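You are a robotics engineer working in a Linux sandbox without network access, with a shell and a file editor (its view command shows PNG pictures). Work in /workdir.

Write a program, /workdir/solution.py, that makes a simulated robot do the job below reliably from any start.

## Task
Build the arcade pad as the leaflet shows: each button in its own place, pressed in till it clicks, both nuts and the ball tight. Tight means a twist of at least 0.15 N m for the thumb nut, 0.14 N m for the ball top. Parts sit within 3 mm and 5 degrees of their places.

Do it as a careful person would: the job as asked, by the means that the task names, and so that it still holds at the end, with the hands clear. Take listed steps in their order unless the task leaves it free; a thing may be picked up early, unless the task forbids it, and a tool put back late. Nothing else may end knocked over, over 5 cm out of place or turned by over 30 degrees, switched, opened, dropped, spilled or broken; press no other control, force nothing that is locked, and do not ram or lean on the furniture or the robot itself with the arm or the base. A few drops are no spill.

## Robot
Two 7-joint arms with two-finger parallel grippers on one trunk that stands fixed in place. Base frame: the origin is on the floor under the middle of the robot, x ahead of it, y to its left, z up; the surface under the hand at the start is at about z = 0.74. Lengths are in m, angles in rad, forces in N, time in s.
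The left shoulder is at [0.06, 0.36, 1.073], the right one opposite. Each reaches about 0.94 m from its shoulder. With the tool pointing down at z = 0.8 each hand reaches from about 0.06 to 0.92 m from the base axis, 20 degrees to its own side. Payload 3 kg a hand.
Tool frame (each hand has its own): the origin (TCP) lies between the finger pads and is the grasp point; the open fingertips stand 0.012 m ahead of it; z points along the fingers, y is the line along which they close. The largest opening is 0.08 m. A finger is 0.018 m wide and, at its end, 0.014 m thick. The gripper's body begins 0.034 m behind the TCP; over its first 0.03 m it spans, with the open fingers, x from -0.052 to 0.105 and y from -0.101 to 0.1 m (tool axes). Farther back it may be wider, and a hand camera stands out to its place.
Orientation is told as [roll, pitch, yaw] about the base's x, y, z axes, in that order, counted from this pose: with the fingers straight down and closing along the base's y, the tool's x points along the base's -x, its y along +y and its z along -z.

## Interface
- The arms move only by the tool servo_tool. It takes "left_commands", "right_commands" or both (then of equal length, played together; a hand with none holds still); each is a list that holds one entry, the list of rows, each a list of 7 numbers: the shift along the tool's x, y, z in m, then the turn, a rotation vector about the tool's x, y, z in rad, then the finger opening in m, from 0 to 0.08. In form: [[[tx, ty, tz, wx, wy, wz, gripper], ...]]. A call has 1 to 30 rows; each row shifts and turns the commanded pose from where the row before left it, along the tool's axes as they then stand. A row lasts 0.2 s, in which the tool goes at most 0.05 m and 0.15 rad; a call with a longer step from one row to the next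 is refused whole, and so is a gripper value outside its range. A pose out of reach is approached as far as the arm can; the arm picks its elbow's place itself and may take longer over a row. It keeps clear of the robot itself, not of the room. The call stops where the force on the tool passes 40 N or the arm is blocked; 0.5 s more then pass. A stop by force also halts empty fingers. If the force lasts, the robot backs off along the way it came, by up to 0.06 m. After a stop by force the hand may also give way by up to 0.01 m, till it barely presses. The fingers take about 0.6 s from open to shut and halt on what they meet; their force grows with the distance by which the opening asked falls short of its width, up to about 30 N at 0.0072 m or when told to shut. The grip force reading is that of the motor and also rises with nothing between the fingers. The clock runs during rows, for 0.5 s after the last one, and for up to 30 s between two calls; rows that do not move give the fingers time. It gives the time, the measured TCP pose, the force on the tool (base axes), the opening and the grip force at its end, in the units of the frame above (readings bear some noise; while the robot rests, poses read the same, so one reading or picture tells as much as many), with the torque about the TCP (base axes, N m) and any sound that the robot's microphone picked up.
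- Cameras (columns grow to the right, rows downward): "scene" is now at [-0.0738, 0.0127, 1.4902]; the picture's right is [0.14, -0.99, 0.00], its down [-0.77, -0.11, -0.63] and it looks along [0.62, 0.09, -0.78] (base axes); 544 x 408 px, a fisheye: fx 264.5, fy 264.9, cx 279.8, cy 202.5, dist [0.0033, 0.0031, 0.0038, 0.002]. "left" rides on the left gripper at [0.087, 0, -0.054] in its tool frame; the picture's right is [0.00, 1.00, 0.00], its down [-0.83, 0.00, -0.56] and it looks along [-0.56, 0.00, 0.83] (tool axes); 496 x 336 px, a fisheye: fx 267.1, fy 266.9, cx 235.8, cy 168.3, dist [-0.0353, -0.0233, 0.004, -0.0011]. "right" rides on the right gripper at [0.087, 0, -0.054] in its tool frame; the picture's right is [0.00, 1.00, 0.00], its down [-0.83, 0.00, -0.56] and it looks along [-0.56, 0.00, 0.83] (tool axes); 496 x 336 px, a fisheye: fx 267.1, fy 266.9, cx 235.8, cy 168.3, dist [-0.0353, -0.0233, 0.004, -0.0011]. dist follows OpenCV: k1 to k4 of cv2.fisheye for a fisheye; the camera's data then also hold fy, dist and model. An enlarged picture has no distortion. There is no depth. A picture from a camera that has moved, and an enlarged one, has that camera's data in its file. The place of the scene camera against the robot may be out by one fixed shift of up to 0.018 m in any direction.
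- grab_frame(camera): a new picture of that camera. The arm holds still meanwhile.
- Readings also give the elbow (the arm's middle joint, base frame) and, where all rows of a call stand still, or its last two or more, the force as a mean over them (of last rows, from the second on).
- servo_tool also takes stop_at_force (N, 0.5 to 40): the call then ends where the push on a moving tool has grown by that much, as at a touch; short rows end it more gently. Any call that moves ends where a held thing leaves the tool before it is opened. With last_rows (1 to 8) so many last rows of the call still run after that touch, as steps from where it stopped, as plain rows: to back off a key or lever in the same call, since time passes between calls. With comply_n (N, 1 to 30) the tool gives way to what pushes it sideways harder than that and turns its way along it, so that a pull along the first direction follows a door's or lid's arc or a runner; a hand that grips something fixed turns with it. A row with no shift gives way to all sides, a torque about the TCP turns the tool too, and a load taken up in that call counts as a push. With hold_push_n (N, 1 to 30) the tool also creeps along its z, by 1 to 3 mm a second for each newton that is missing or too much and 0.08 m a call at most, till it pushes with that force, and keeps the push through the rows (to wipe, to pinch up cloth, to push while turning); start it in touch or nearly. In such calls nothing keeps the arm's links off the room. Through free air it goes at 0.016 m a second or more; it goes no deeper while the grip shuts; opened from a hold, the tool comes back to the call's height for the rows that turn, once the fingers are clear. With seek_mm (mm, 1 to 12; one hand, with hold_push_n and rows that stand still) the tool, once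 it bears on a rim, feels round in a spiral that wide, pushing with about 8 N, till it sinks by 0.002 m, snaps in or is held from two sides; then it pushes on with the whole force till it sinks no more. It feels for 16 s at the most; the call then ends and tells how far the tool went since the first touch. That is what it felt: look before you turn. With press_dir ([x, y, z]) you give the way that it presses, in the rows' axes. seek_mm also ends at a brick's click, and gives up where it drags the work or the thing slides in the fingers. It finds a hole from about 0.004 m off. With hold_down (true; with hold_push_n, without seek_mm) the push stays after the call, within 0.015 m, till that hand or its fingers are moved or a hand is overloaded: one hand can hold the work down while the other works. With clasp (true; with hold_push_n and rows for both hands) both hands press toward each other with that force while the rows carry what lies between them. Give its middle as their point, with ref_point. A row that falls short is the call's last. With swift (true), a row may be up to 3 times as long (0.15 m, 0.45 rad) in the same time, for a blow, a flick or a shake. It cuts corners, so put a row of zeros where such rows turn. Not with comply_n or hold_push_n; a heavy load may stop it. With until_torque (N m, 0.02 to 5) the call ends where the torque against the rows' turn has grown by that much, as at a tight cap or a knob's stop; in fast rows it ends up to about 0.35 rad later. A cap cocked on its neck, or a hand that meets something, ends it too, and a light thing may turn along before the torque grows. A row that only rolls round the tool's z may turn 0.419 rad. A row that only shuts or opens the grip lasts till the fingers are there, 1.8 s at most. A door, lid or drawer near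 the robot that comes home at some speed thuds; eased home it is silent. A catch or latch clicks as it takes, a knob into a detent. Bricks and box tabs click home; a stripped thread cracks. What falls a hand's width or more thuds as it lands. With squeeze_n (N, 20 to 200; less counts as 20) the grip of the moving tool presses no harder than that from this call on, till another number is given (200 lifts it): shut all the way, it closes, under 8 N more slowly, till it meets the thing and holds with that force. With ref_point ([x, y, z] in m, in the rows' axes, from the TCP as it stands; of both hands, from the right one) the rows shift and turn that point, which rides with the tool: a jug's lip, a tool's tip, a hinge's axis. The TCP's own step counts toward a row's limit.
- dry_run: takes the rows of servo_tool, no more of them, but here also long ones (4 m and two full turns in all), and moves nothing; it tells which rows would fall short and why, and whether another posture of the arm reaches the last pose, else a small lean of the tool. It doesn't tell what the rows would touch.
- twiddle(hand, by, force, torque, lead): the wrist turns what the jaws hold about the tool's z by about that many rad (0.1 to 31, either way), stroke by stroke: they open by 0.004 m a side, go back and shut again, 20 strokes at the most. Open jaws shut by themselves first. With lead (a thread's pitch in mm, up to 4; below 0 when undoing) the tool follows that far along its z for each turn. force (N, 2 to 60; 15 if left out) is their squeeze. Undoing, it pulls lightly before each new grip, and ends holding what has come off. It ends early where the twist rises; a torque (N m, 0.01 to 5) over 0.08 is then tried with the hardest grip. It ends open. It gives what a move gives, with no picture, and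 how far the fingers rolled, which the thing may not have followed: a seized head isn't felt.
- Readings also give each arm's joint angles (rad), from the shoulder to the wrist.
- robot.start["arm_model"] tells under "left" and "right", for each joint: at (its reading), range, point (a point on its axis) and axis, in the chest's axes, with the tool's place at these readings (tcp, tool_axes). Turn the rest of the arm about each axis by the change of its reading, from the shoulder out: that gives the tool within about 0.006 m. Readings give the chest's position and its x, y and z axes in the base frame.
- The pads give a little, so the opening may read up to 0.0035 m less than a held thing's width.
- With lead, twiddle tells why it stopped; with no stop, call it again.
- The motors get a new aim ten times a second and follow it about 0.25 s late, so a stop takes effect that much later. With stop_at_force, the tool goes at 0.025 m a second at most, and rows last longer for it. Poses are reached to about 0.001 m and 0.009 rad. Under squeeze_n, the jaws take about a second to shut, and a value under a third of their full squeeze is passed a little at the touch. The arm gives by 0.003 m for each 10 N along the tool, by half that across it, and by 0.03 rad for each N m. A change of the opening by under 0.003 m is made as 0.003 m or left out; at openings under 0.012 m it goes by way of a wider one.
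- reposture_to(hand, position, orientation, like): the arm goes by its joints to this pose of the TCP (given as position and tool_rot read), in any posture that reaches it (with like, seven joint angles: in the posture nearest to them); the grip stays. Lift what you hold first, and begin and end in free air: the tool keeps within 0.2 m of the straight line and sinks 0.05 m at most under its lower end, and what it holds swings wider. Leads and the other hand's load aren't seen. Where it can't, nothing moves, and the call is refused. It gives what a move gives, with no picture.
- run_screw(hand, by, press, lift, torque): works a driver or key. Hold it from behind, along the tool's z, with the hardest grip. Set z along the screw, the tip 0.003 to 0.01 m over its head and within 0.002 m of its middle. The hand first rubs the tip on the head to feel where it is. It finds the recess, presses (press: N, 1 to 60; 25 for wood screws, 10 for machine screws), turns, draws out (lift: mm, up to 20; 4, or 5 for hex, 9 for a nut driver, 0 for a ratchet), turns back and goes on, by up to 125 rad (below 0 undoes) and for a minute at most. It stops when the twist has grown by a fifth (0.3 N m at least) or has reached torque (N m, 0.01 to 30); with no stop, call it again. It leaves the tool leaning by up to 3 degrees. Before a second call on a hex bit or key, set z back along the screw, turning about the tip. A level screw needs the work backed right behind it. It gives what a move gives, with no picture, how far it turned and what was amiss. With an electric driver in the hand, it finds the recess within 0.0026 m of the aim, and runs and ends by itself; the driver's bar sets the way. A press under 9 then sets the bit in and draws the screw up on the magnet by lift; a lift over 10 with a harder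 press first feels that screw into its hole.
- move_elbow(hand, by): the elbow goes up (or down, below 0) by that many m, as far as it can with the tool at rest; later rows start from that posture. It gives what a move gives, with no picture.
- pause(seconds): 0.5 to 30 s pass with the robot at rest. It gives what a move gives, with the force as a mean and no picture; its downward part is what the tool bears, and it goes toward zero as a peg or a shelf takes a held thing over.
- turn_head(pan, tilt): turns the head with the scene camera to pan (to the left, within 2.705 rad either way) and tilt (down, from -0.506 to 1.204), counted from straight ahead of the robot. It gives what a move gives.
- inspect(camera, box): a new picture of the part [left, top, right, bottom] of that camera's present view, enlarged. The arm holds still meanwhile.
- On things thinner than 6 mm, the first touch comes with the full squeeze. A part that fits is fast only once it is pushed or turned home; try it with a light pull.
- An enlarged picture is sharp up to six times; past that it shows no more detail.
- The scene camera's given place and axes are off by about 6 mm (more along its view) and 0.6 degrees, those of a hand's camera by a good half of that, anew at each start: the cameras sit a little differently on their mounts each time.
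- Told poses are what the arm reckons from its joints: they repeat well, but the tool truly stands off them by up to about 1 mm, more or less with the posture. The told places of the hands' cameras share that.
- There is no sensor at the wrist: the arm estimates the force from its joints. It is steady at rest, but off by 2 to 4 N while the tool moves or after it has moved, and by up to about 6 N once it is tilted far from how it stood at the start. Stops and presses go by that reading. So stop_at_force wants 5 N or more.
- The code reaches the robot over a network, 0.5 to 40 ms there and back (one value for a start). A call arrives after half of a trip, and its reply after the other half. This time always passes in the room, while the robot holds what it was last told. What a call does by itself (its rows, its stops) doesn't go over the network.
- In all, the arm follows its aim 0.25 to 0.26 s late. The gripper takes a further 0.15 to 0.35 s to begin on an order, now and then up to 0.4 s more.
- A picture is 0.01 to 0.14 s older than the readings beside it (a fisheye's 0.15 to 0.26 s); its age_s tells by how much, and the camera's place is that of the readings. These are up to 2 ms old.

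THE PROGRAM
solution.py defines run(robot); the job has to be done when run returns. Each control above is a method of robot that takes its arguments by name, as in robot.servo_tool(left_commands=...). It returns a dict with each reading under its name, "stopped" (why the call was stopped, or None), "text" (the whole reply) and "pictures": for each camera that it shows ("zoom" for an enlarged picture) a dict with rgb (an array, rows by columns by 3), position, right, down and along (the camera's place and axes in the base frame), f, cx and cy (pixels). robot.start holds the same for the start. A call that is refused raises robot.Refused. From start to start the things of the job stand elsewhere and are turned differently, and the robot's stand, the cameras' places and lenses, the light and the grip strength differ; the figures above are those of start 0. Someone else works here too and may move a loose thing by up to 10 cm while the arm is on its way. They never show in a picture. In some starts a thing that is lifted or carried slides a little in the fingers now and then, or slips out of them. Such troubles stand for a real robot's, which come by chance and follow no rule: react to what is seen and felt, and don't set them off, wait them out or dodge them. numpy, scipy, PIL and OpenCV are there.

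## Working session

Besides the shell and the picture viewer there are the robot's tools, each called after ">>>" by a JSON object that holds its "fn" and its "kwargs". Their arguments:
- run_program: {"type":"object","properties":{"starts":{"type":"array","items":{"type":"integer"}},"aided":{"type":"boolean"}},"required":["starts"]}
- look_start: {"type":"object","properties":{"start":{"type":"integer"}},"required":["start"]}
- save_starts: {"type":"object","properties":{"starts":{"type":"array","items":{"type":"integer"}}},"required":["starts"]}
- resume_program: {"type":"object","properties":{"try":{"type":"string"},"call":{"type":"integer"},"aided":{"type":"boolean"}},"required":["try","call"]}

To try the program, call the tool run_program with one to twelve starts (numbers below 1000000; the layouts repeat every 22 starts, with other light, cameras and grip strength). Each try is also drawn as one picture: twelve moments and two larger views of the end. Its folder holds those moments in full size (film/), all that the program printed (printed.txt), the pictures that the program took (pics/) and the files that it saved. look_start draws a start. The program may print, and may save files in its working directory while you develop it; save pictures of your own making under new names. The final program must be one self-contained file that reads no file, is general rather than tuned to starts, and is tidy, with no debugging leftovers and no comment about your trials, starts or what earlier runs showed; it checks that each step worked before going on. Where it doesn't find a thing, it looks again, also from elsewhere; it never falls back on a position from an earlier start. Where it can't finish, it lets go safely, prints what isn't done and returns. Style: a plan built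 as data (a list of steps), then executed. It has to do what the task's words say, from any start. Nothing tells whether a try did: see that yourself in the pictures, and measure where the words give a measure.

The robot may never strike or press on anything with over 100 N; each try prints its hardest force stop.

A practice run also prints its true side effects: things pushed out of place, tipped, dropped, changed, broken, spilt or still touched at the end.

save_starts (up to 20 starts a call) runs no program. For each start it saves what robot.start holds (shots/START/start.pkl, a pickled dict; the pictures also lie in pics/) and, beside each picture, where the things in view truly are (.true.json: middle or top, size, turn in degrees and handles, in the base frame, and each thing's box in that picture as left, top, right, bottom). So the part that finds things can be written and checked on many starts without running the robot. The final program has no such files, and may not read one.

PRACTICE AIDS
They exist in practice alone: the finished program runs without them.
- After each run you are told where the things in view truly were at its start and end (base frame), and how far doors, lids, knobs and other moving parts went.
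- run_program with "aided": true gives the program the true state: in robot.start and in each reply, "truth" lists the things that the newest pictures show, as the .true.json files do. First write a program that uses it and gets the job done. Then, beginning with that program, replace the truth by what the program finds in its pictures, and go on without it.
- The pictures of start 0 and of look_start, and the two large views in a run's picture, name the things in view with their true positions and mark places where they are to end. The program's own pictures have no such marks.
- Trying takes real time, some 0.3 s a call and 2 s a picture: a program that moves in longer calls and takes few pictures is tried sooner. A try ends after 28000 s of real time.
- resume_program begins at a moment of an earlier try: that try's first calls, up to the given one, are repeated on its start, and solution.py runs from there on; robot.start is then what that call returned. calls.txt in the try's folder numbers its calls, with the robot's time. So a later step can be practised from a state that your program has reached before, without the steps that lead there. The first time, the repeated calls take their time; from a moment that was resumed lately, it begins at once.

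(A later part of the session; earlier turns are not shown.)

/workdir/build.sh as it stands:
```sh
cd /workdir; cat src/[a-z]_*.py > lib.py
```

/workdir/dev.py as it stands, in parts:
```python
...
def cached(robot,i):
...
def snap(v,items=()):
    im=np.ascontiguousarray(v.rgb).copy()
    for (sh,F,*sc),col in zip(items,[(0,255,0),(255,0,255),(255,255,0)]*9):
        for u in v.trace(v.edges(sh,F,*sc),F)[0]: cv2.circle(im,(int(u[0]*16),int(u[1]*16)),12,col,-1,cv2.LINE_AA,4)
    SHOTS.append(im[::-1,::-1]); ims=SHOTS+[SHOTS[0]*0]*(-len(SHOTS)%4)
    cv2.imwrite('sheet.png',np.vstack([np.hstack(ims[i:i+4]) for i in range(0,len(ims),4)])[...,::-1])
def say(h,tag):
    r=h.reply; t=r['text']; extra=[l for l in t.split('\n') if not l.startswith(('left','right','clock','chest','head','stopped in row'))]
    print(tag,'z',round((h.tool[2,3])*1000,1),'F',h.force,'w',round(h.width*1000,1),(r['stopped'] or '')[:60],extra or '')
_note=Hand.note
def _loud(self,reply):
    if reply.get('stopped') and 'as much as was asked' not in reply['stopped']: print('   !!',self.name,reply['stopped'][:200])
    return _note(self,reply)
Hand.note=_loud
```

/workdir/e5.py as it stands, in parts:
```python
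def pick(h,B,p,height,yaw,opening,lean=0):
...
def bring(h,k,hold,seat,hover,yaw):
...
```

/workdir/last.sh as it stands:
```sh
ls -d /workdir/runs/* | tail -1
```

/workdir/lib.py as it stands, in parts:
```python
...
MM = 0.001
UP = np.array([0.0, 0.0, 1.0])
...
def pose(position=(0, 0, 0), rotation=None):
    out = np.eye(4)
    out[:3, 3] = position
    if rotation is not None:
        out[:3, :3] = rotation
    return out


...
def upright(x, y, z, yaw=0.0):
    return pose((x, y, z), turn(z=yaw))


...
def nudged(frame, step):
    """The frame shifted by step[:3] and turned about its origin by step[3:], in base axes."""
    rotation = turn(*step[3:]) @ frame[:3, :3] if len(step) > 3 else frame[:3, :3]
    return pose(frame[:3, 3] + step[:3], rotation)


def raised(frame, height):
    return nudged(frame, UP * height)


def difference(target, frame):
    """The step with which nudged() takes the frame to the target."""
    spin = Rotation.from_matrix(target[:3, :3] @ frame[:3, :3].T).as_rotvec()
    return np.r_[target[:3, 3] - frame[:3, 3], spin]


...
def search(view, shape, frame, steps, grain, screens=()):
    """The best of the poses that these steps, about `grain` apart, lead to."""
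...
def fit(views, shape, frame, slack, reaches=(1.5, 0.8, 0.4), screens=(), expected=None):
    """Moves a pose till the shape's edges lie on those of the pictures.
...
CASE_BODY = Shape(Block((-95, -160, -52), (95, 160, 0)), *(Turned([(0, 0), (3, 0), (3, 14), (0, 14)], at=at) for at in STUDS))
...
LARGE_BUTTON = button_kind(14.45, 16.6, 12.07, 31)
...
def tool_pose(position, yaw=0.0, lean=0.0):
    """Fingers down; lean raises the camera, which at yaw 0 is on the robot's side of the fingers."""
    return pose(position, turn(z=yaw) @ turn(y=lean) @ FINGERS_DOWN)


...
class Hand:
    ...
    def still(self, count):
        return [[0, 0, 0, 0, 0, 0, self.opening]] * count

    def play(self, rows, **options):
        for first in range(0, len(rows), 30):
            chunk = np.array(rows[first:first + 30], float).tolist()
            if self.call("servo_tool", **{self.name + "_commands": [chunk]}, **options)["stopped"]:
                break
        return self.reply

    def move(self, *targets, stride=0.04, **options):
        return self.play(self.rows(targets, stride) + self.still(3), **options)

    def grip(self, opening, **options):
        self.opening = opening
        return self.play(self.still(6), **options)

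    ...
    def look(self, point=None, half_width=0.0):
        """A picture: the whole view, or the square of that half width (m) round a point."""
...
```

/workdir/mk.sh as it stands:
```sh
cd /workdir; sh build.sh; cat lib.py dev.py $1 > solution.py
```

```bash
cd /workdir; cat $(sh last.sh)/printed.txt | cut -c1-200 | head -48
```

```text
large yellow pushbutton moved [-0.03  0.15 -0.04  0.    0.    0.  ] 0.9046975018675362
down z 767.6 F [-1.7  1.1  1.2] w 50.0  
grip z 767.7 F [-1.6  1.   1.4] w 31.9  
over z 835.3 F [-0.9  0.  -0.4] w 31.9  
  inhand [-0.21  0.85  0.49] [-0.58 -0.55  0.  ] 0.94 case [-0.04 -0.14  0.33] 0.97 err [ -1.    -1.18 -25.5 ] [0.48 0.66 0.31]
  inhand [-0.11  0.95  0.46] [-0.38 -0.45  0.  ] 0.94 case [-0.08 -0.3   0.34] 0.98 err [  0.28   0.21 -22.88] [0.29 0.55 0.31]
in z 805.5 F [-0.9  1.5  1.4] w 31.9  
  inhand [0.09 0.61 0.27] [-1.05 -0.48  0.  ] 0.76 case [ 0.1  -0.18  0.39] 0.96 err [ 0.37  0.37 -5.98] [1.01 0.52 0.33]
  rest [-0.5  -0.21  1.96 -1.65  2.12 -5.7 ] 0.9923664122137404
above z 817.4 F [-0.5  0.3  0.7] w 0.0  
  seated z 813.6166599681525
   p z 816.4 F [-0.8  0.5  0.3] w 0.0  
   p z 815.9 F [-1.3  0.2  1.6] w 0.0  
   p z 815.8 F [-1.5  0.   3.2] w 0.0  
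   p z 815.8 F [-2.1 -0.2  4.8] w 0.0  
   p z 815.8 F [-2.9 -0.8  6.7] w 0.0  
   p z 815.8 F [-3.8 -1.5  8.5] w 0.0  
   p z 815.7 F [-2.  -1.  10.1] w 0.0  
   p z 815.7 F [-4.9 -2.4 12.5] w 0.0  
   p z 815.7 F [-6.  -3.1 14.4] w 0.0  
   p z 815.6 F [-6.8 -3.6 16.2] w 0.0  
   p z 815.6 F [-7.6 -4.1 17.9] w 0.0  
   p z 815.6 F [-8.3 -4.6 19.7] w 0.0  
   p z 815.5 F [-6.4 -4.1 20.7] w 0.0  
   p z 814.7 F [-9.3 -4.9 22.8] w 0.0  ['heard: snap']
   p z 814.6 F [-10.   -5.5  24.5] w 0.0  
   p z 814.6 F [-10.8  -6.1  26.3] w 0.0  
   p z 814.6 F [-11.5  -6.6  28.1] w 0.0  
   p z 814.6 F [-12.5  -7.2  30. ] w 0.0  
   p z 814.6 F [-13.3  -7.7  31.8] w 0.0  
  end [-0.48  0.04  0.33 -0.73  1.08  0.  ] 0.9923076923076923
small white pushbutton moved [ 0.47  0.21 -0.57 -0.   -0.    0.  ] 0.85200029706859
down z 768.0 F [-0.3 -0.1  0.4] w 50.2  
grip z 768.1 F [-0.3 -0.2  0.4] w 26.0  
over z 835.3 F [-0.8 -0.5  1.3] w 26.0  
  inhand [-0.56  0.42  0.38] [-0.26 -0.34 -0.  ] 0.92 case [ 0.2  -0.32  0.2 ] 0.9 err [ -0.34  -0.83 -25.12] [ 0.31  0.18 -0.22]
  inhand [-0.53  0.38  0.35] [-0.32 -0.33  0.  ] 0.9 case [ 0.15 -0.23  0.23] 0.92 err [ -0.41   0.6  -22.47] [ 0.36  0.22 -0.22]
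in z 806.1 F [-0.7  0.4  1.8] w 26.0  
  inhand [0.01 0.4  0.02] [-0.24 -0.09  0.  ] 0.75 case [ 0.46 -0.33  0.18] 0.83 err [ 0.55  0.39 -6.23] [ 0.25 -0.11 -0.27]
  rest [ -0.47   0.02   6.71 -17.56 -49.78   4.6 ] 0.5439739413680783
above z 822.3 F [-1.3 -0.3  1.5] w 0.0  
  seated z 813.4714820163196
   p z 821.5 F [-0.9  0.   1.8] w 0.0  
   p z 820.3 F [-1.   0.8  0.9] w 0.0  
   p z 819.3 F [-1.1  0.9  0.7] w 0.0  
   p z 818.4 F [0.2 0.9 0.8] w 0.0  
   p z 817.1 F [-0.6  0.9  1.8] w 0.0  
   p z 816.5 F [-0.6  0.7  0.9] w 0.0  
```

View /workdir/runs/013_start0/sheet.png

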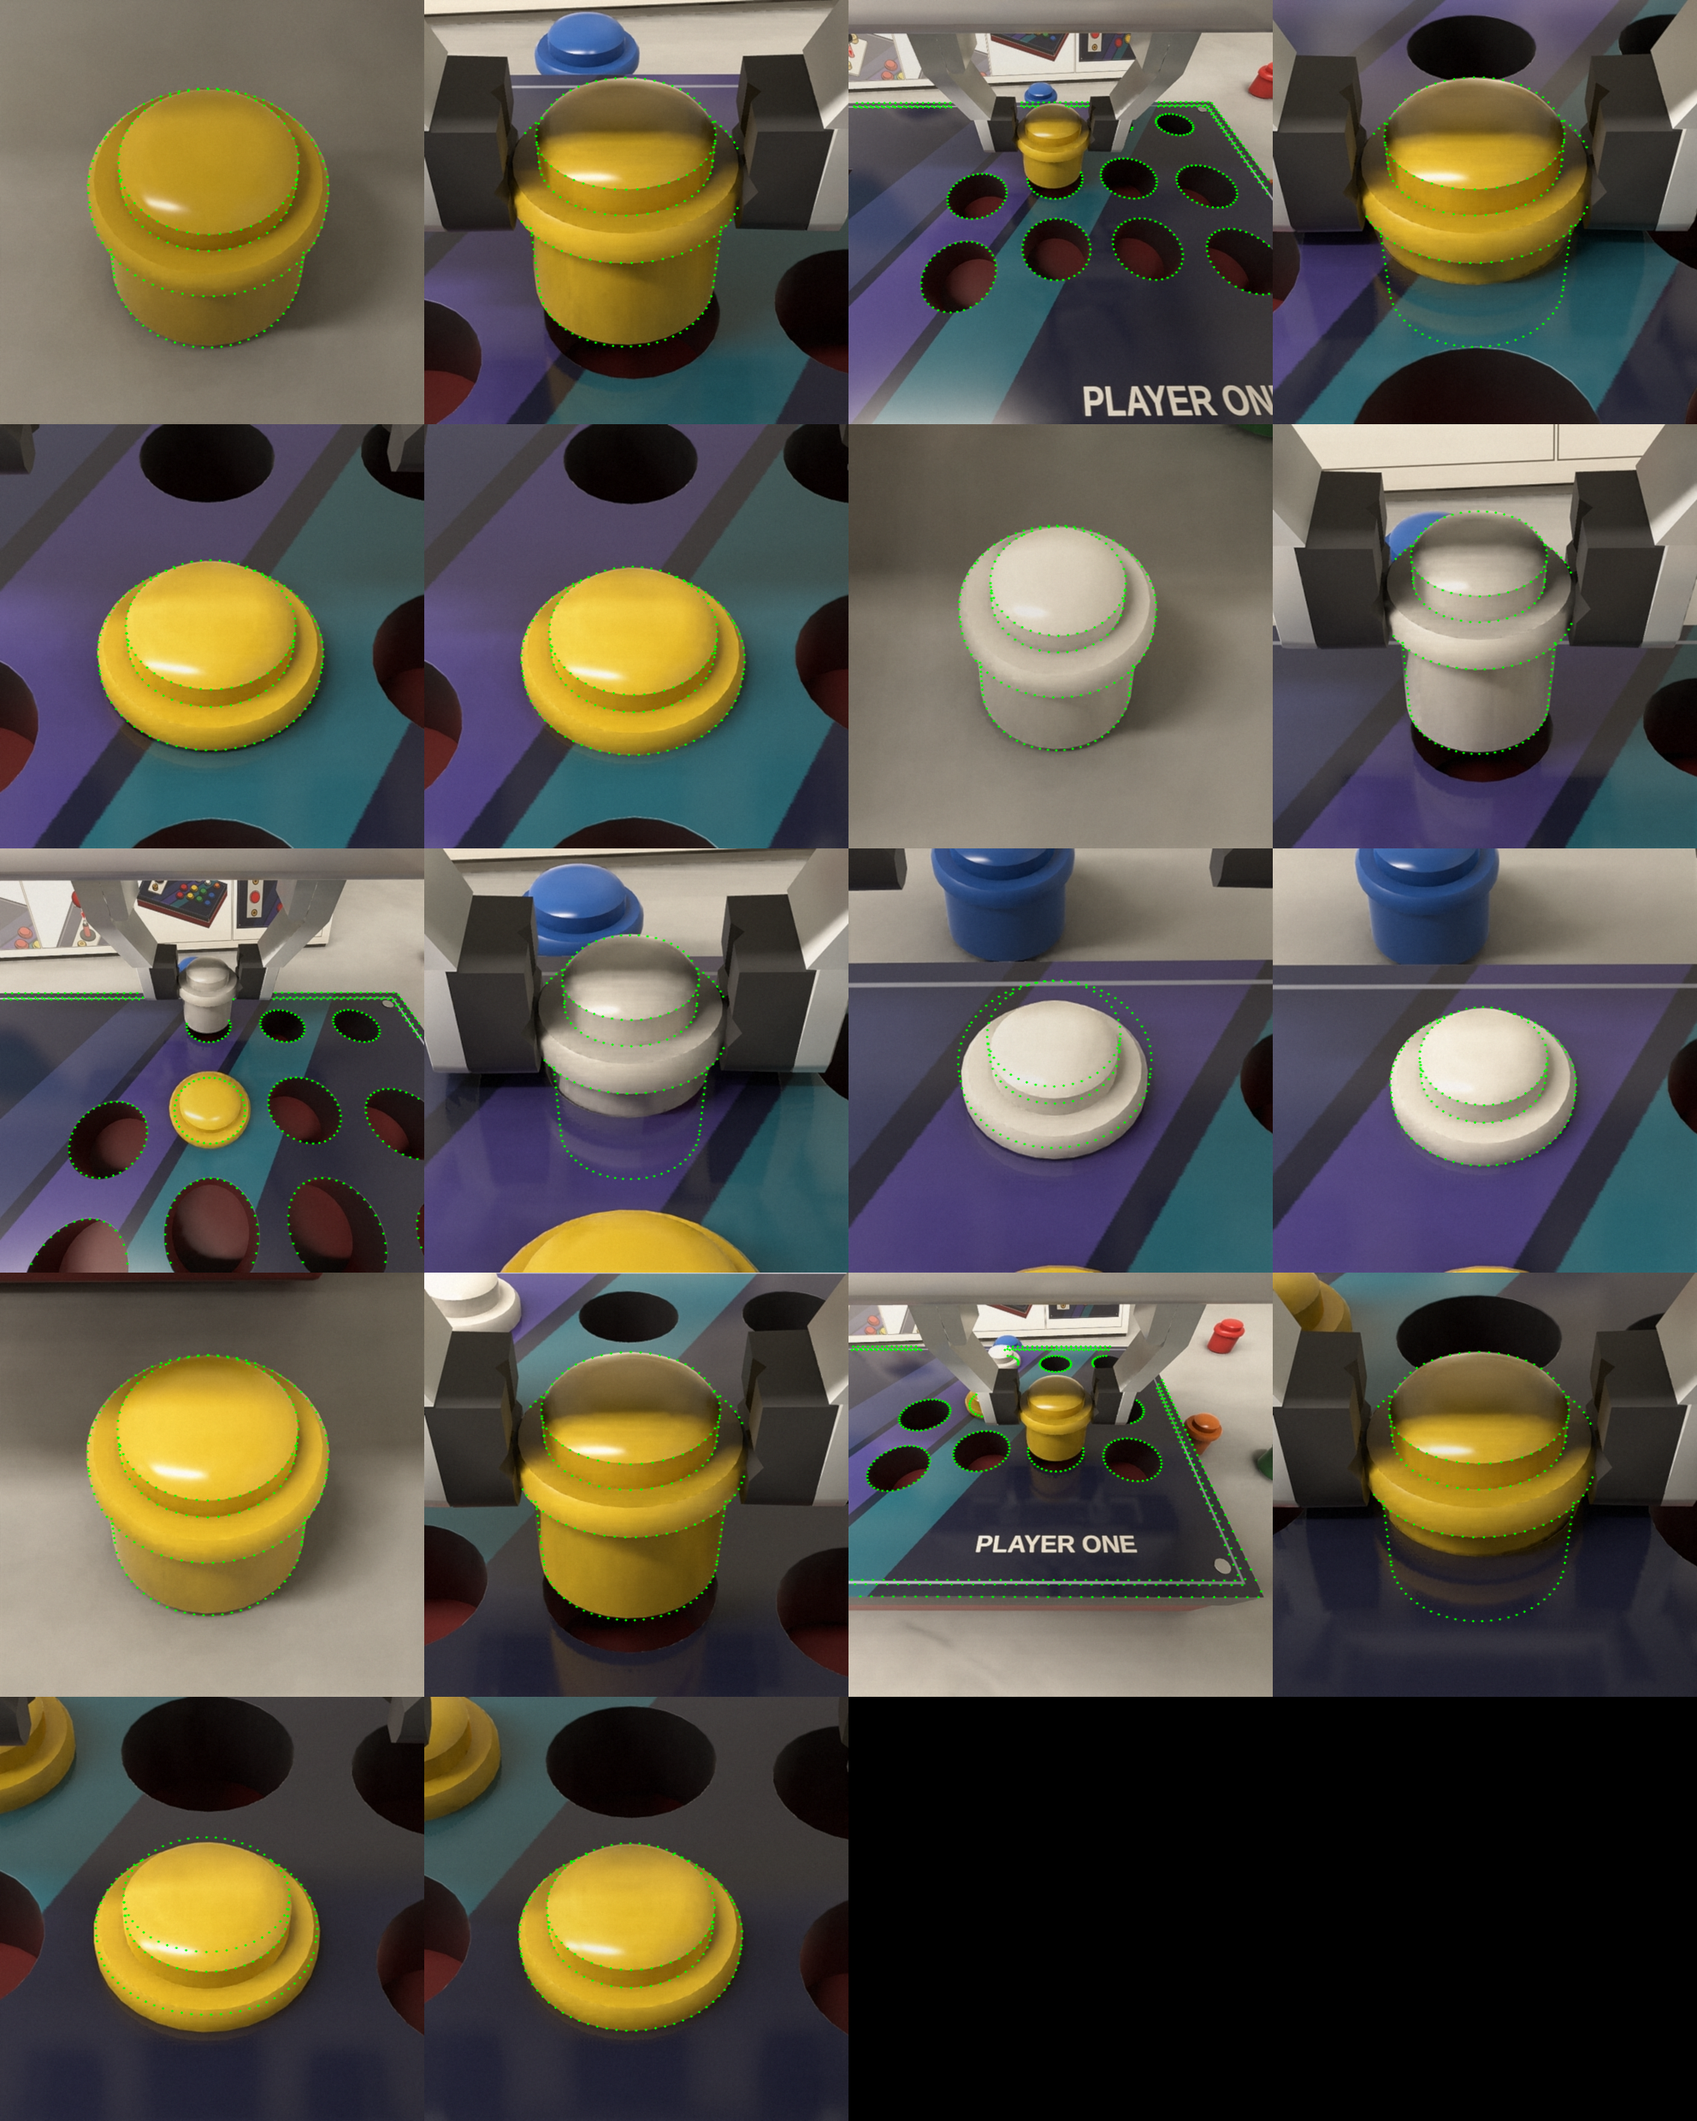

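```bash
cd /workdir
python - <<'E'
s=open('dev.py').read()
s=s.replace("    return _note(self,reply)","    if reply.get('heard'): print('   ((',reply['heard'],reply['clock'])\n    return _note(self,reply)")
open('dev.py','w').write(s)
E
cat > e5r.py <<'E'
def run(robot):
    L,R,B=cached(robot,0); h=R; L.move(tool_pose((.45,.55,1.05)))
    for p,at,gap in ((B.parts[9],(20,-45),6),(B.parts[4],(68,-45),6),(B.parts[10],(-22,-85),6),(B.parts[11],(-34,-5),10),(B.parts[12],(14,-125),14),(B.parts[8],(-28,-125),14)):
        k=p.kind; hold=pick(h,B,p,17+12,lambda F:0.,.05)
        seat=upright(at[0]*MM,at[1]*MM,-.020); d=bring(h,k,hold,seat,26,0)
        h.move(nudged(h.tool,np.r_[d[:2],d[2]+gap*MM]),stride=.001,stop_at_force=5); say(h,'in')
        h.grip(h.width+.008); h.move(raised(h.tool,.04)); 
        S=h.case@seat; v=h.look(S[:3,3]+UP*.025,.03); sc=[(CASE_BODY,h.case)]; r=fit([v],k.shape,search(v,k.shape,S,[(0,0,z) for z in np.arange(-1,12)*MM],MM,sc),(.0005,.0005,.005,.01,.01,0),(2,1,.5),sc); print('  rest',difference(r.frame,S)*1000,r.support)
        h.grip(0); T=pose((*S[:2,3],r.frame[2,3]+.031+.012+.003),h.tool[:3,:3]); h.move(T,stride=.008)
        h.play([[0,0,.002,0,0,0,0]]*16,stop_at_force=27); say(h,'press'); print(h.reply.keys() if at==(20,-45) else '')
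        h.opening=.05; h.move(raised(T,.04))
        v=h.look(S[:3,3]+UP*.025,.03); r=fit([v],k.shape,S,(.0005,.0005,.005,.01,.01,0),(2,1,.5),sc); print('  end',difference(r.frame,S)*1000,r.support)
E
cat e3lib.py e5r.py > e5.py; sh mk.sh e5.py
```

```text
(no output)
```

>>> {"fn": "run_program", "kwargs": {"starts": [0]}}

```text
start 0: the program ran to its end; ended at 206 s after 127 calls; force stops 0; side effects: none; picture: runs/014_start0/film.png
truly, at the start (base frame, m): lever unit middle [0.514, 0.237, 0.774], turned 23.0 degrees; lever plate middle [0.755, 0.295, 0.756], turned -103.0 degrees; shaft sleeve middle [0.868, 0.389, 0.759], turned 29.0 degrees; dust washer middle [0.725, 0.401, 0.761], turned -90.0 degrees; thumb nut middle [0.699, 0.471, 0.748], turned -132.0 degrees; thumb nut middle [0.598, 0.359, 0.748], turned -83.0 degrees; ball top middle [0.628, 0.546, 0.756], turned 116.0 degrees; large red pushbutton middle [0.871, -0.225, 0.755], turned 130.0 degrees; large red pushbutton middle [0.658, -0.353, 0.755], turned -135.0 degrees; large yellow pushbutton middle [0.521, -0.068, 0.755], turned -70.0 degrees; large yellow pushbutton middle [0.583, -0.28, 0.755], turned 149.0 degrees; large green pushbutton middle [0.487, -0.386, 0.755], turned 113.0 degrees; large green pushbutton middle [0.671, -0.191, 0.755], turned -60.0 degrees; large blue pushbutton middle [0.826, 0.037, 0.755], turned 29.0 degrees; large blue pushbutton middle [0.492, 0.079, 0.755], turned 17.0 degrees; small white pushbutton middle [0.605, -0.148, 0.755], turned 54.0 degrees
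truly, at the end (base frame, m): lever unit middle [0.514, 0.237, 0.774], turned 23.0 degrees; lever plate middle [0.755, 0.295, 0.756], turned -103.0 degrees; shaft sleeve middle [0.868, 0.389, 0.759], turned 29.0 degrees; dust washer middle [0.725, 0.401, 0.761], turned -90.0 degrees; thumb nut middle [0.699, 0.471, 0.748], turned -132.0 degrees; thumb nut middle [0.598, 0.359, 0.748], turned -83.0 degrees; ball top middle [0.628, 0.546, 0.756], turned 116.0 degrees; large red pushbutton middle [0.871, -0.225, 0.755], turned 130.0 degrees; large red pushbutton middle [0.637, -0.055, 0.787], turned -127.0 degrees; large yellow pushbutton middle [0.643, -0.015, 0.787], turned -70.0 degrees; large yellow pushbutton middle [0.661, -0.248, 0.755], turned 145.0 degrees; large green pushbutton middle [0.679, -0.055, 0.787], turned 113.0 degrees; large green pushbutton middle [0.631, 0.066, 0.787], turned -59.0 degrees; large blue pushbutton middle [0.826, 0.037, 0.755], turned 29.0 degrees; large blue pushbutton middle [0.492, 0.079, 0.755], turned 17.0 degrees; small white pushbutton middle [0.733, 0.025, 0.787], turned 55.0 degrees
9 err [  0.2   -0.41 -23.12] [0.27 0.85 0.31]
in z 805.8 F [-0.7  0.2  0.9] w 32.1  
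  rest [-0.62  0.68  1.06 -2.37  0.43 -0.  ] 0.9922480620155039
press z 814.6 F [-0.8  0.6  1.7] w 0.0 stopped in row 10 (right hand): the force on the tool change 

  end [-0.45  0.62  1.14 -3.15  1.31 -0.  ] 0.9637681159420289
large green pushbutton moved [ 0.34  0.33 -0.26 -0.   -0.   -0.  ] 0.86312272259135
down z 768.2 F [-0.8  0.8  0.5] w 50.4  
grip z 768.3 F [-1.1  0.4  0.6] w 31.9  
over z 834.5 F [-1.3  0.8  0.8] w 31.9  
  inhand [0.1  0.76 0.16] [-0.47 -0.71  0.  ] 0.97 case [0.22 0.46 0.34] 0.85 err [ -0.47  -0.25 -25.48] [1.03 1.02 0.43]
  inhand [-0.05  0.76  0.17] [-0.51 -0.75  0.  ] 0.96 case [0.24 0.22 0.25] 0.87 err [  0.39  -0.12 -23.98] [1.07 1.05 0.43]
in z 810.0 F [-1.1  0.9  1.1] w 31.9  
  rest [-0.6   0.77  0.98  2.38 -1.13  0.  ] 0.9671641791044778
press z 814.8 F [0.2 0.  1.5] w 0.0 stopped in row 10 (right hand): the force on the tool change 

  end [-0.01  0.72  0.88 -1.13  1.67 -0.  ] 0.9897810218978101
large green pushbutton moved [-0.14  0.68 -0.25 -0.    0.   -0.  ] 0.8619391381997406
down z 768.0 F [-0.5  0.1  1.5] w 50.2  
grip z 768.0 F [-0.8  0.   2. ] w 32.1  
over z 835.6 F [-1.6  0.   0.5] w 32.1  
  inhand [-0.53  1.02  0.09] [-0.06 -0.65 -0.  ] 0.95 case [-0.23  0.03  0.48] 0.79 err [ -1.07  -1.   -25.7 ] [0.25 0.72 0.37]
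  inhand [-0.58  0.92  0.1 ] [-0.06 -0.7  -0.  ] 0.96 case [-0.27 -0.26  0.11] 0.77 err [ -0.05   0.24 -23.39] [0.33 0.73 0.37]
in z 814.9 F [1.1 0.3 2.4] w 32.1  
  rest [-0.86 -0.    0.92  0.61 -1.59 -0.  ] 0.9897810218978101
press z 814.8 F [-2.6 -0.9 12. ] w 0.0 stopped in row 9 (right hand): the force on the tool changed 

  end [-0.4   0.24  1.08  1.25  0.78  0.  ] 0.9826086956521739
large red pushbutton moved [-0.27  0.58  0.09 -0.   -0.    0.  ] 0.8850958098946405
down z 768.1 F [-1.1 -0.4  1.6] w 50.2  
grip z 768.1 F [-1.  -0.4  1.7] w 32.1  
over z 835.0 F [-1.   0.5  0.8] w 32.1  
  inhand [-0.5   0.65  0.11] [-0.45 -0.82 -0.  ] 0.95 case [-0.26  0.14  0.09] 0.78 err [ -0.93  -0.52 -25.23] [ 0.84  1.3  -0.05]
  inhand [-0.52  0.65  0.1 ] [-0.44 -0.85 -0.  ] 0.95 case [-0.37  0.13 -0.11] 0.78 err [ -0.05   0.61 -23.72] [ 0.8   1.34 -0.05]
in z 813.9 F [-1.   0.4  1.9] w 32.1  
  rest [-0.38  0.56  0.85 -1.57  0.6  -0.  ] 0.9822222222222222
press z 814.9 F [-4.5 -0.4 11.5] w 0.0 stopped in row 9 (right hand): the force on the tool changed 

  end [-0.43  0.68  1.2  -2.68  1.06 -0.  ] 0.9897810218978101
```

```bash
cd /workdir; cat $(sh last.sh)/printed.txt | grep -v "^down\|^grip\|^over\|inhand\|moved\|^$" | cut -c1-200 | head -48
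```

```text
in z 804.7 F [-1.1 -0.9  0.4] w 0.0  
  rest [0.13 0.04 2.33 0.82 2.04 0.  ] 0.2341085271317829
press z 804.1 F [0.7 0.5 3.3] w 0.0 stopped in row 16 (right hand): the force on the tool change 
dict_keys(['stopped', 'text', 'clock', 'left_position', 'left_tool_rot', 'left_wrist_force', 'left_moment', 'left_gripper_width', 'left_grip_force', 'left_joint angles', 'left_elbow', 'right_position'
  end [ 0.33  0.42 -0.55 -3.14  7.57 -0.  ] 0.17029702970297025
in z 806.2 F [-1.3  0.8  0.6] w 26.0  
  rest [-0.16 -0.4   1.77  1.09  1.15  0.  ] 0.9619205298013245
   (( snap 70.3
press z 814.7 F [-2.   0.6  1.1] w 0.0 stopped in row 10 (right hand): the force on the tool change ['heard: snap']
  end [ 0.06 -0.26  0.74  0.8   3.15 -0.  ] 0.9668769716088328
in z 805.8 F [-0.7  0.2  0.9] w 32.1  
  rest [-0.62  0.68  1.06 -2.37  0.43 -0.  ] 0.9922480620155039
press z 814.6 F [-0.8  0.6  1.7] w 0.0 stopped in row 10 (right hand): the force on the tool change 
  end [-0.45  0.62  1.14 -3.15  1.31 -0.  ] 0.9637681159420289
in z 810.0 F [-1.1  0.9  1.1] w 31.9  
  rest [-0.6   0.77  0.98  2.38 -1.13  0.  ] 0.9671641791044778
press z 814.8 F [0.2 0.  1.5] w 0.0 stopped in row 10 (right hand): the force on the tool change 
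  end [-0.01  0.72  0.88 -1.13  1.67 -0.  ] 0.9897810218978101
in z 814.9 F [1.1 0.3 2.4] w 32.1  
  rest [-0.86 -0.    0.92  0.61 -1.59 -0.  ] 0.9897810218978101
press z 814.8 F [-2.6 -0.9 12. ] w 0.0 stopped in row 9 (right hand): the force on the tool changed 
  end [-0.4   0.24  1.08  1.25  0.78  0.  ] 0.9826086956521739
in z 813.9 F [-1.   0.4  1.9] w 32.1  
  rest [-0.38  0.56  0.85 -1.57  0.6  -0.  ] 0.9822222222222222
press z 814.9 F [-4.5 -0.4 11.5] w 0.0 stopped in row 9 (right hand): the force on the tool changed 
  end [-0.43  0.68  1.2  -2.68  1.06 -0.  ] 0.9897810218978101
```

```bash
cd /workdir && cat > e5r.py <<'E'
def run(robot):
    L,R,B=cached(robot,0); h=R; L.move(tool_pose((.45,.55,1.05)))
    for p,at,gap in ((B.parts[10],(-22,-85),10),(B.parts[4],(68,-45),14),(B.parts[11],(-34,-5),14)):
        k=p.kind; hold=pick(h,B,p,12+12,lambda F:0.,.05); cap=.0243 if k is LARGE_BUTTON else .0183
        if h.width<.01: continue
        seat=upright(at[0]*MM,at[1]*MM,-.020); d=bring(h,k,hold,seat,26,0)
        h.move(nudged(h.tool,np.r_[d[:2],d[2]+gap*MM]),stride=.001,stop_at_force=5); say(h,'in')
        h.grip(h.width+.008); h.move(raised(h.tool,.04)); 
        S=h.case@seat; v=h.look(S[:3,3]+UP*.025,.03); sc=[(CASE_BODY,h.case)]; r=fit([v],k.shape,search(v,k.shape,S,[(0,0,z) for z in np.arange(-1,12)*MM],MM,sc),(.0005,.0005,.005,.01,.01,0),(2,1,.5),sc); print('  rest',difference(r.frame,S)*1000,r.support)
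        h.opening=cap+.004; T=pose((*r.frame[:2,3],r.frame[2,3]+.024+.012+.004),h.tool[:3,:3]); h.move(T,stride=.008)
        h.play([[0,0,.002,0,0,0,h.opening]]*16,stop_at_force=27); say(h,'press')
        h.grip(0); say(h,'cap'); snap(h.look(S[:3,3]+UP*.025,.03))
        for i in range(4):
            h.play([[0,0,-.002,0,0,0,0]]+h.still(2)); say(h,'  pull')
        snap(h.look(S[:3,3]+UP*.025,.03))
        h.play([[0,0,.001,0,0,0,0]]*30,stop_at_force=27); say(h,'press')
        h.play(h.still(3)); say(h,'still')
        for i in range(4):
            h.play([[0,0,-.002,0,0,0,0]]+h.still(2)); say(h,'  pull')
        h.play([[0,0,.002,0,0,0,0]]*4); h.grip(cap+.004); h.move(raised(T,.04))
E
cat e3lib.py e5r.py > e5.py; sh mk.sh e5.py
```

```text
(no output)
```

>>> {"fn": "run_program", "kwargs": {"starts": [0]}}

```text
start 0: the program ran to its end; ended at 115 s after 74 calls; force stops 0; side effects: none; picture: runs/015_start0/film.png
truly, at the start (base frame, m): lever unit middle [0.514, 0.237, 0.774], turned 23.0 degrees; lever plate middle [0.755, 0.295, 0.756], turned -103.0 degrees; shaft sleeve middle [0.868, 0.389, 0.759], turned 29.0 degrees; dust washer middle [0.725, 0.401, 0.761], turned -90.0 degrees; thumb nut middle [0.699, 0.471, 0.748], turned -132.0 degrees; thumb nut middle [0.598, 0.359, 0.748], turned -83.0 degrees; ball top middle [0.628, 0.546, 0.756], turned 116.0 degrees; large red pushbutton middle [0.871, -0.225, 0.755], turned 130.0 degrees; large red pushbutton middle [0.658, -0.353, 0.755], turned -135.0 degrees; large yellow pushbutton middle [0.521, -0.068, 0.755], turned -70.0 degrees; large yellow pushbutton middle [0.583, -0.28, 0.755], turned 149.0 degrees; large green pushbutton middle [0.487, -0.386, 0.755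], turned 113.0 degrees; large green pushbutton middle [0.671, -0.191, 0.755], turned -60.0 degrees; large blue pushbutton middle [0.826, 0.037, 0.755], turned 29.0 degrees; large blue pushbutton middle [0.492, 0.079, 0.755], turned 17.0 degrees; small white pushbutton middle [0.605, -0.148, 0.755], turned 54.0 degrees
truly, at the end (base frame, m): lever unit middle [0.514, 0.237, 0.774], turned 23.0 degrees; lever plate middle [0.755, 0.295, 0.756], turned -103.0 degrees; shaft sleeve middle [0.868, 0.389, 0.759], turned 29.0 degrees; dust washer middle [0.725, 0.401, 0.761], turned -90.0 degrees; thumb nut middle [0.699, 0.471, 0.748], turned -132.0 degrees; thumb nut middle [0.598, 0.359, 0.748], turned -83.0 degrees; ball top middle [0.628, 0.546, 0.756], turned 116.0 degrees; large red pushbutton middle [0.871, -0.225, 0.755], turned 130.0 degrees; large red pushbutton middle [0.658, -0.353, 0.755], turned -135.0 degrees; large yellow pushbutton middle [0.644, -0.013, 0.787], turned -69.0 degrees; large yellow pushbutton middle [0.583, -0.28, 0.755], turned 149.0 degrees; large green pushbutton middle [0.487, -0.386, 0.755], turned 113.0 degrees; large green pushbutton middle [0.631, -0.156, 0.755], turned -57.0 degrees; large blue pushbutton middle [0.826, 0.037, 0.755], turned 29.0 degrees; large blue pushbutton middle [0.492, 0.079, 0.755], turned 17.0 degrees; small white pushbutton middle [0.734, 0.027, 0.787], turned 56.0 degrees
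52750351230896
down z 762.7 F [-0.4  1.8 -0.1] w 50.0  
grip z 762.7 F [-0.5  1.9  0. ] w 31.9  
over z 830.5 F [-2.1  0.9  0.5] w 31.9  
  inhand [-0.34 -0.23  0.64] [-0.34 -0.66  0.  ] 0.99 case [0.07 0.09 0.08] 0.87 err [ -0.57  -0.3  -25.35] [0.2  0.72 0.23]
  inhand [-0.38 -0.27  0.67] [-0.4  -0.69  0.  ] 0.96 case [-0.14  0.25  0.2 ] 0.85 err [  0.12   0.81 -23.04] [0.3  0.74 0.27]
in z 804.7 F [-1.6 -0.5  1.6] w 31.9  
  rest [-0.59  0.05  1.21 -0.16  0.25  0.  ] 0.9772727272727273
press z 808.2 F [0.1 0.6 4.4] w 27.9 stopped in row 10 (right hand): the force on the tool change 
cap z 808.1 F [-2.5 -0.5  5.1] w 22.5  
  pull z 809.1 F [-2.3  0.3  1.2] w 22.5  
  pull z 811.2 F [-1.3  0.5  0.1] w 22.5  
  pull z 813.2 F [-1.2 -0.1  0.4] w 22.5  
  pull z 814.8 F [-0.5  1.1 -0.4] w 22.5  
press z 808.1 F [-1.5 -0.9  2.7] w 22.7 stopped in row 21 (right hand): the force on the tool change 
still z 808.0 F [ 1.6 -0.1  1.1] w 22.7  
  pull z 810.0 F [-0.3 -0.1  0.2] w 22.7  
  pull z 812.2 F [-1.3  0.5  0.4] w 22.7  
  pull z 814.1 F [-0.3  0.  -0.5] w 22.7  
  pull z 816.1 F [-0.7 -0.4 -0.3] w 22.7  
small white pushbutton moved [ 0.62  0.56 -0.55 -0.   -0.    0.  ] 0.8539299846421162
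down z 762.2 F [-0.1  0.4  1.1] w 49.8  
grip z 762.2 F [-0.1  0.4  1. ] w 26.0  
over z 830.3 F [-1.1 -0.2  0.5] w 26.0  
  inhand [-0.59  0.47  0.06] [-0.9  -1.04 -0.  ] 0.88 case [-0.14 -0.01  0.41] 0.9 err [ -1.11  -0.63 -26.16] [0.18 1.22 0.25]
  inhand [-0.53  0.49  0.04] [-0.87 -0.98  0.  ] 0.89 case [-0.1  -0.06  0.43] 0.9 err [ -0.08  -0.43 -23.86] [0.17 1.16 0.28]
in z 808.0 F [2.2 0.5 2.1] w 26.0  
  rest [-0.34  0.23  2.02 -1.28  0.47  0.  ] 0.9609120521172638
   (( snap 82.5
press z 808.1 F [-1.8 -1.   1.8] w 22.1 stopped in row 11 (right hand): the force on the tool change ['heard: snap']
cap z 808.2 F [-1.3 -3.1  0.9] w 16.8  
  pull z 808.2 F [ 0.3 -2.7 -2.7] w 16.8  
  pull z 808.2 F [ 1.8 -1.9 -6. ] w 16.8  
  pull z 808.3 F [ 2.2 -0.9 -8.2] w 16.8  
  pull z 811.8 F [ -0.4  -1.9 -12.1] w 16.8  
press z 808.1 F [-2.6 -1.9  1. ] w 16.8 stopped in row 24 (right hand): the force on the tool change 
still z 808.1 F [2.1 0.1 1. ] w 16.8  
  pull z 808.1 F [ 3.4  1.  -2.4] w 16.8  
  pull z 808.2 F [ 2.7  1.1 -3.8] w 16.8  
  pull z 808.3 F [ 2.7  0.  -6.4] w 16.8  
  pull z 811.3 F [ -2.   -0.8 -10.5] w 16.8  
large green pushbutton moved [-4.    4.38 -0.43 -0.    0.   -0.  ] 0.0
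down z 762.6 F [-0.3  1.4  0.8] w 49.8  
grip z 762.6 F [-0.4  1.3  0.8] w 0.0
```

```bash
cd /workdir; cat $(sh last.sh)/printed.txt | grep -v "^down\|^grip\|^over\|inhand\|moved\|^$" | cut -c1-130 | head -20
```

```text
in z 804.7 F [-1.6 -0.5  1.6] w 31.9  
  rest [-0.59  0.05  1.21 -0.16  0.25  0.  ] 0.9772727272727273
press z 808.2 F [0.1 0.6 4.4] w 27.9 stopped in row 10 (right hand): the force on the tool change 
cap z 808.1 F [-2.5 -0.5  5.1] w 22.5  
  pull z 809.1 F [-2.3  0.3  1.2] w 22.5  
  pull z 811.2 F [-1.3  0.5  0.1] w 22.5  
  pull z 813.2 F [-1.2 -0.1  0.4] w 22.5  
  pull z 814.8 F [-0.5  1.1 -0.4] w 22.5  
press z 808.1 F [-1.5 -0.9  2.7] w 22.7 stopped in row 21 (right hand): the force on the tool change 
still z 808.0 F [ 1.6 -0.1  1.1] w 22.7  
  pull z 810.0 F [-0.3 -0.1  0.2] w 22.7  
  pull z 812.2 F [-1.3  0.5  0.4] w 22.7  
  pull z 814.1 F [-0.3  0.  -0.5] w 22.7  
  pull z 816.1 F [-0.7 -0.4 -0.3] w 22.7  
in z 808.0 F [2.2 0.5 2.1] w 26.0  
  rest [-0.34  0.23  2.02 -1.28  0.47  0.  ] 0.9609120521172638
   (( snap 82.5
press z 808.1 F [-1.8 -1.   1.8] w 22.1 stopped in row 11 (right hand): the force on the tool change ['heard: snap']
cap z 808.2 F [-1.3 -3.1  0.9] w 16.8  
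  pull z 808.2 F [ 0.3 -2.7 -2.7] w 16.8  
```

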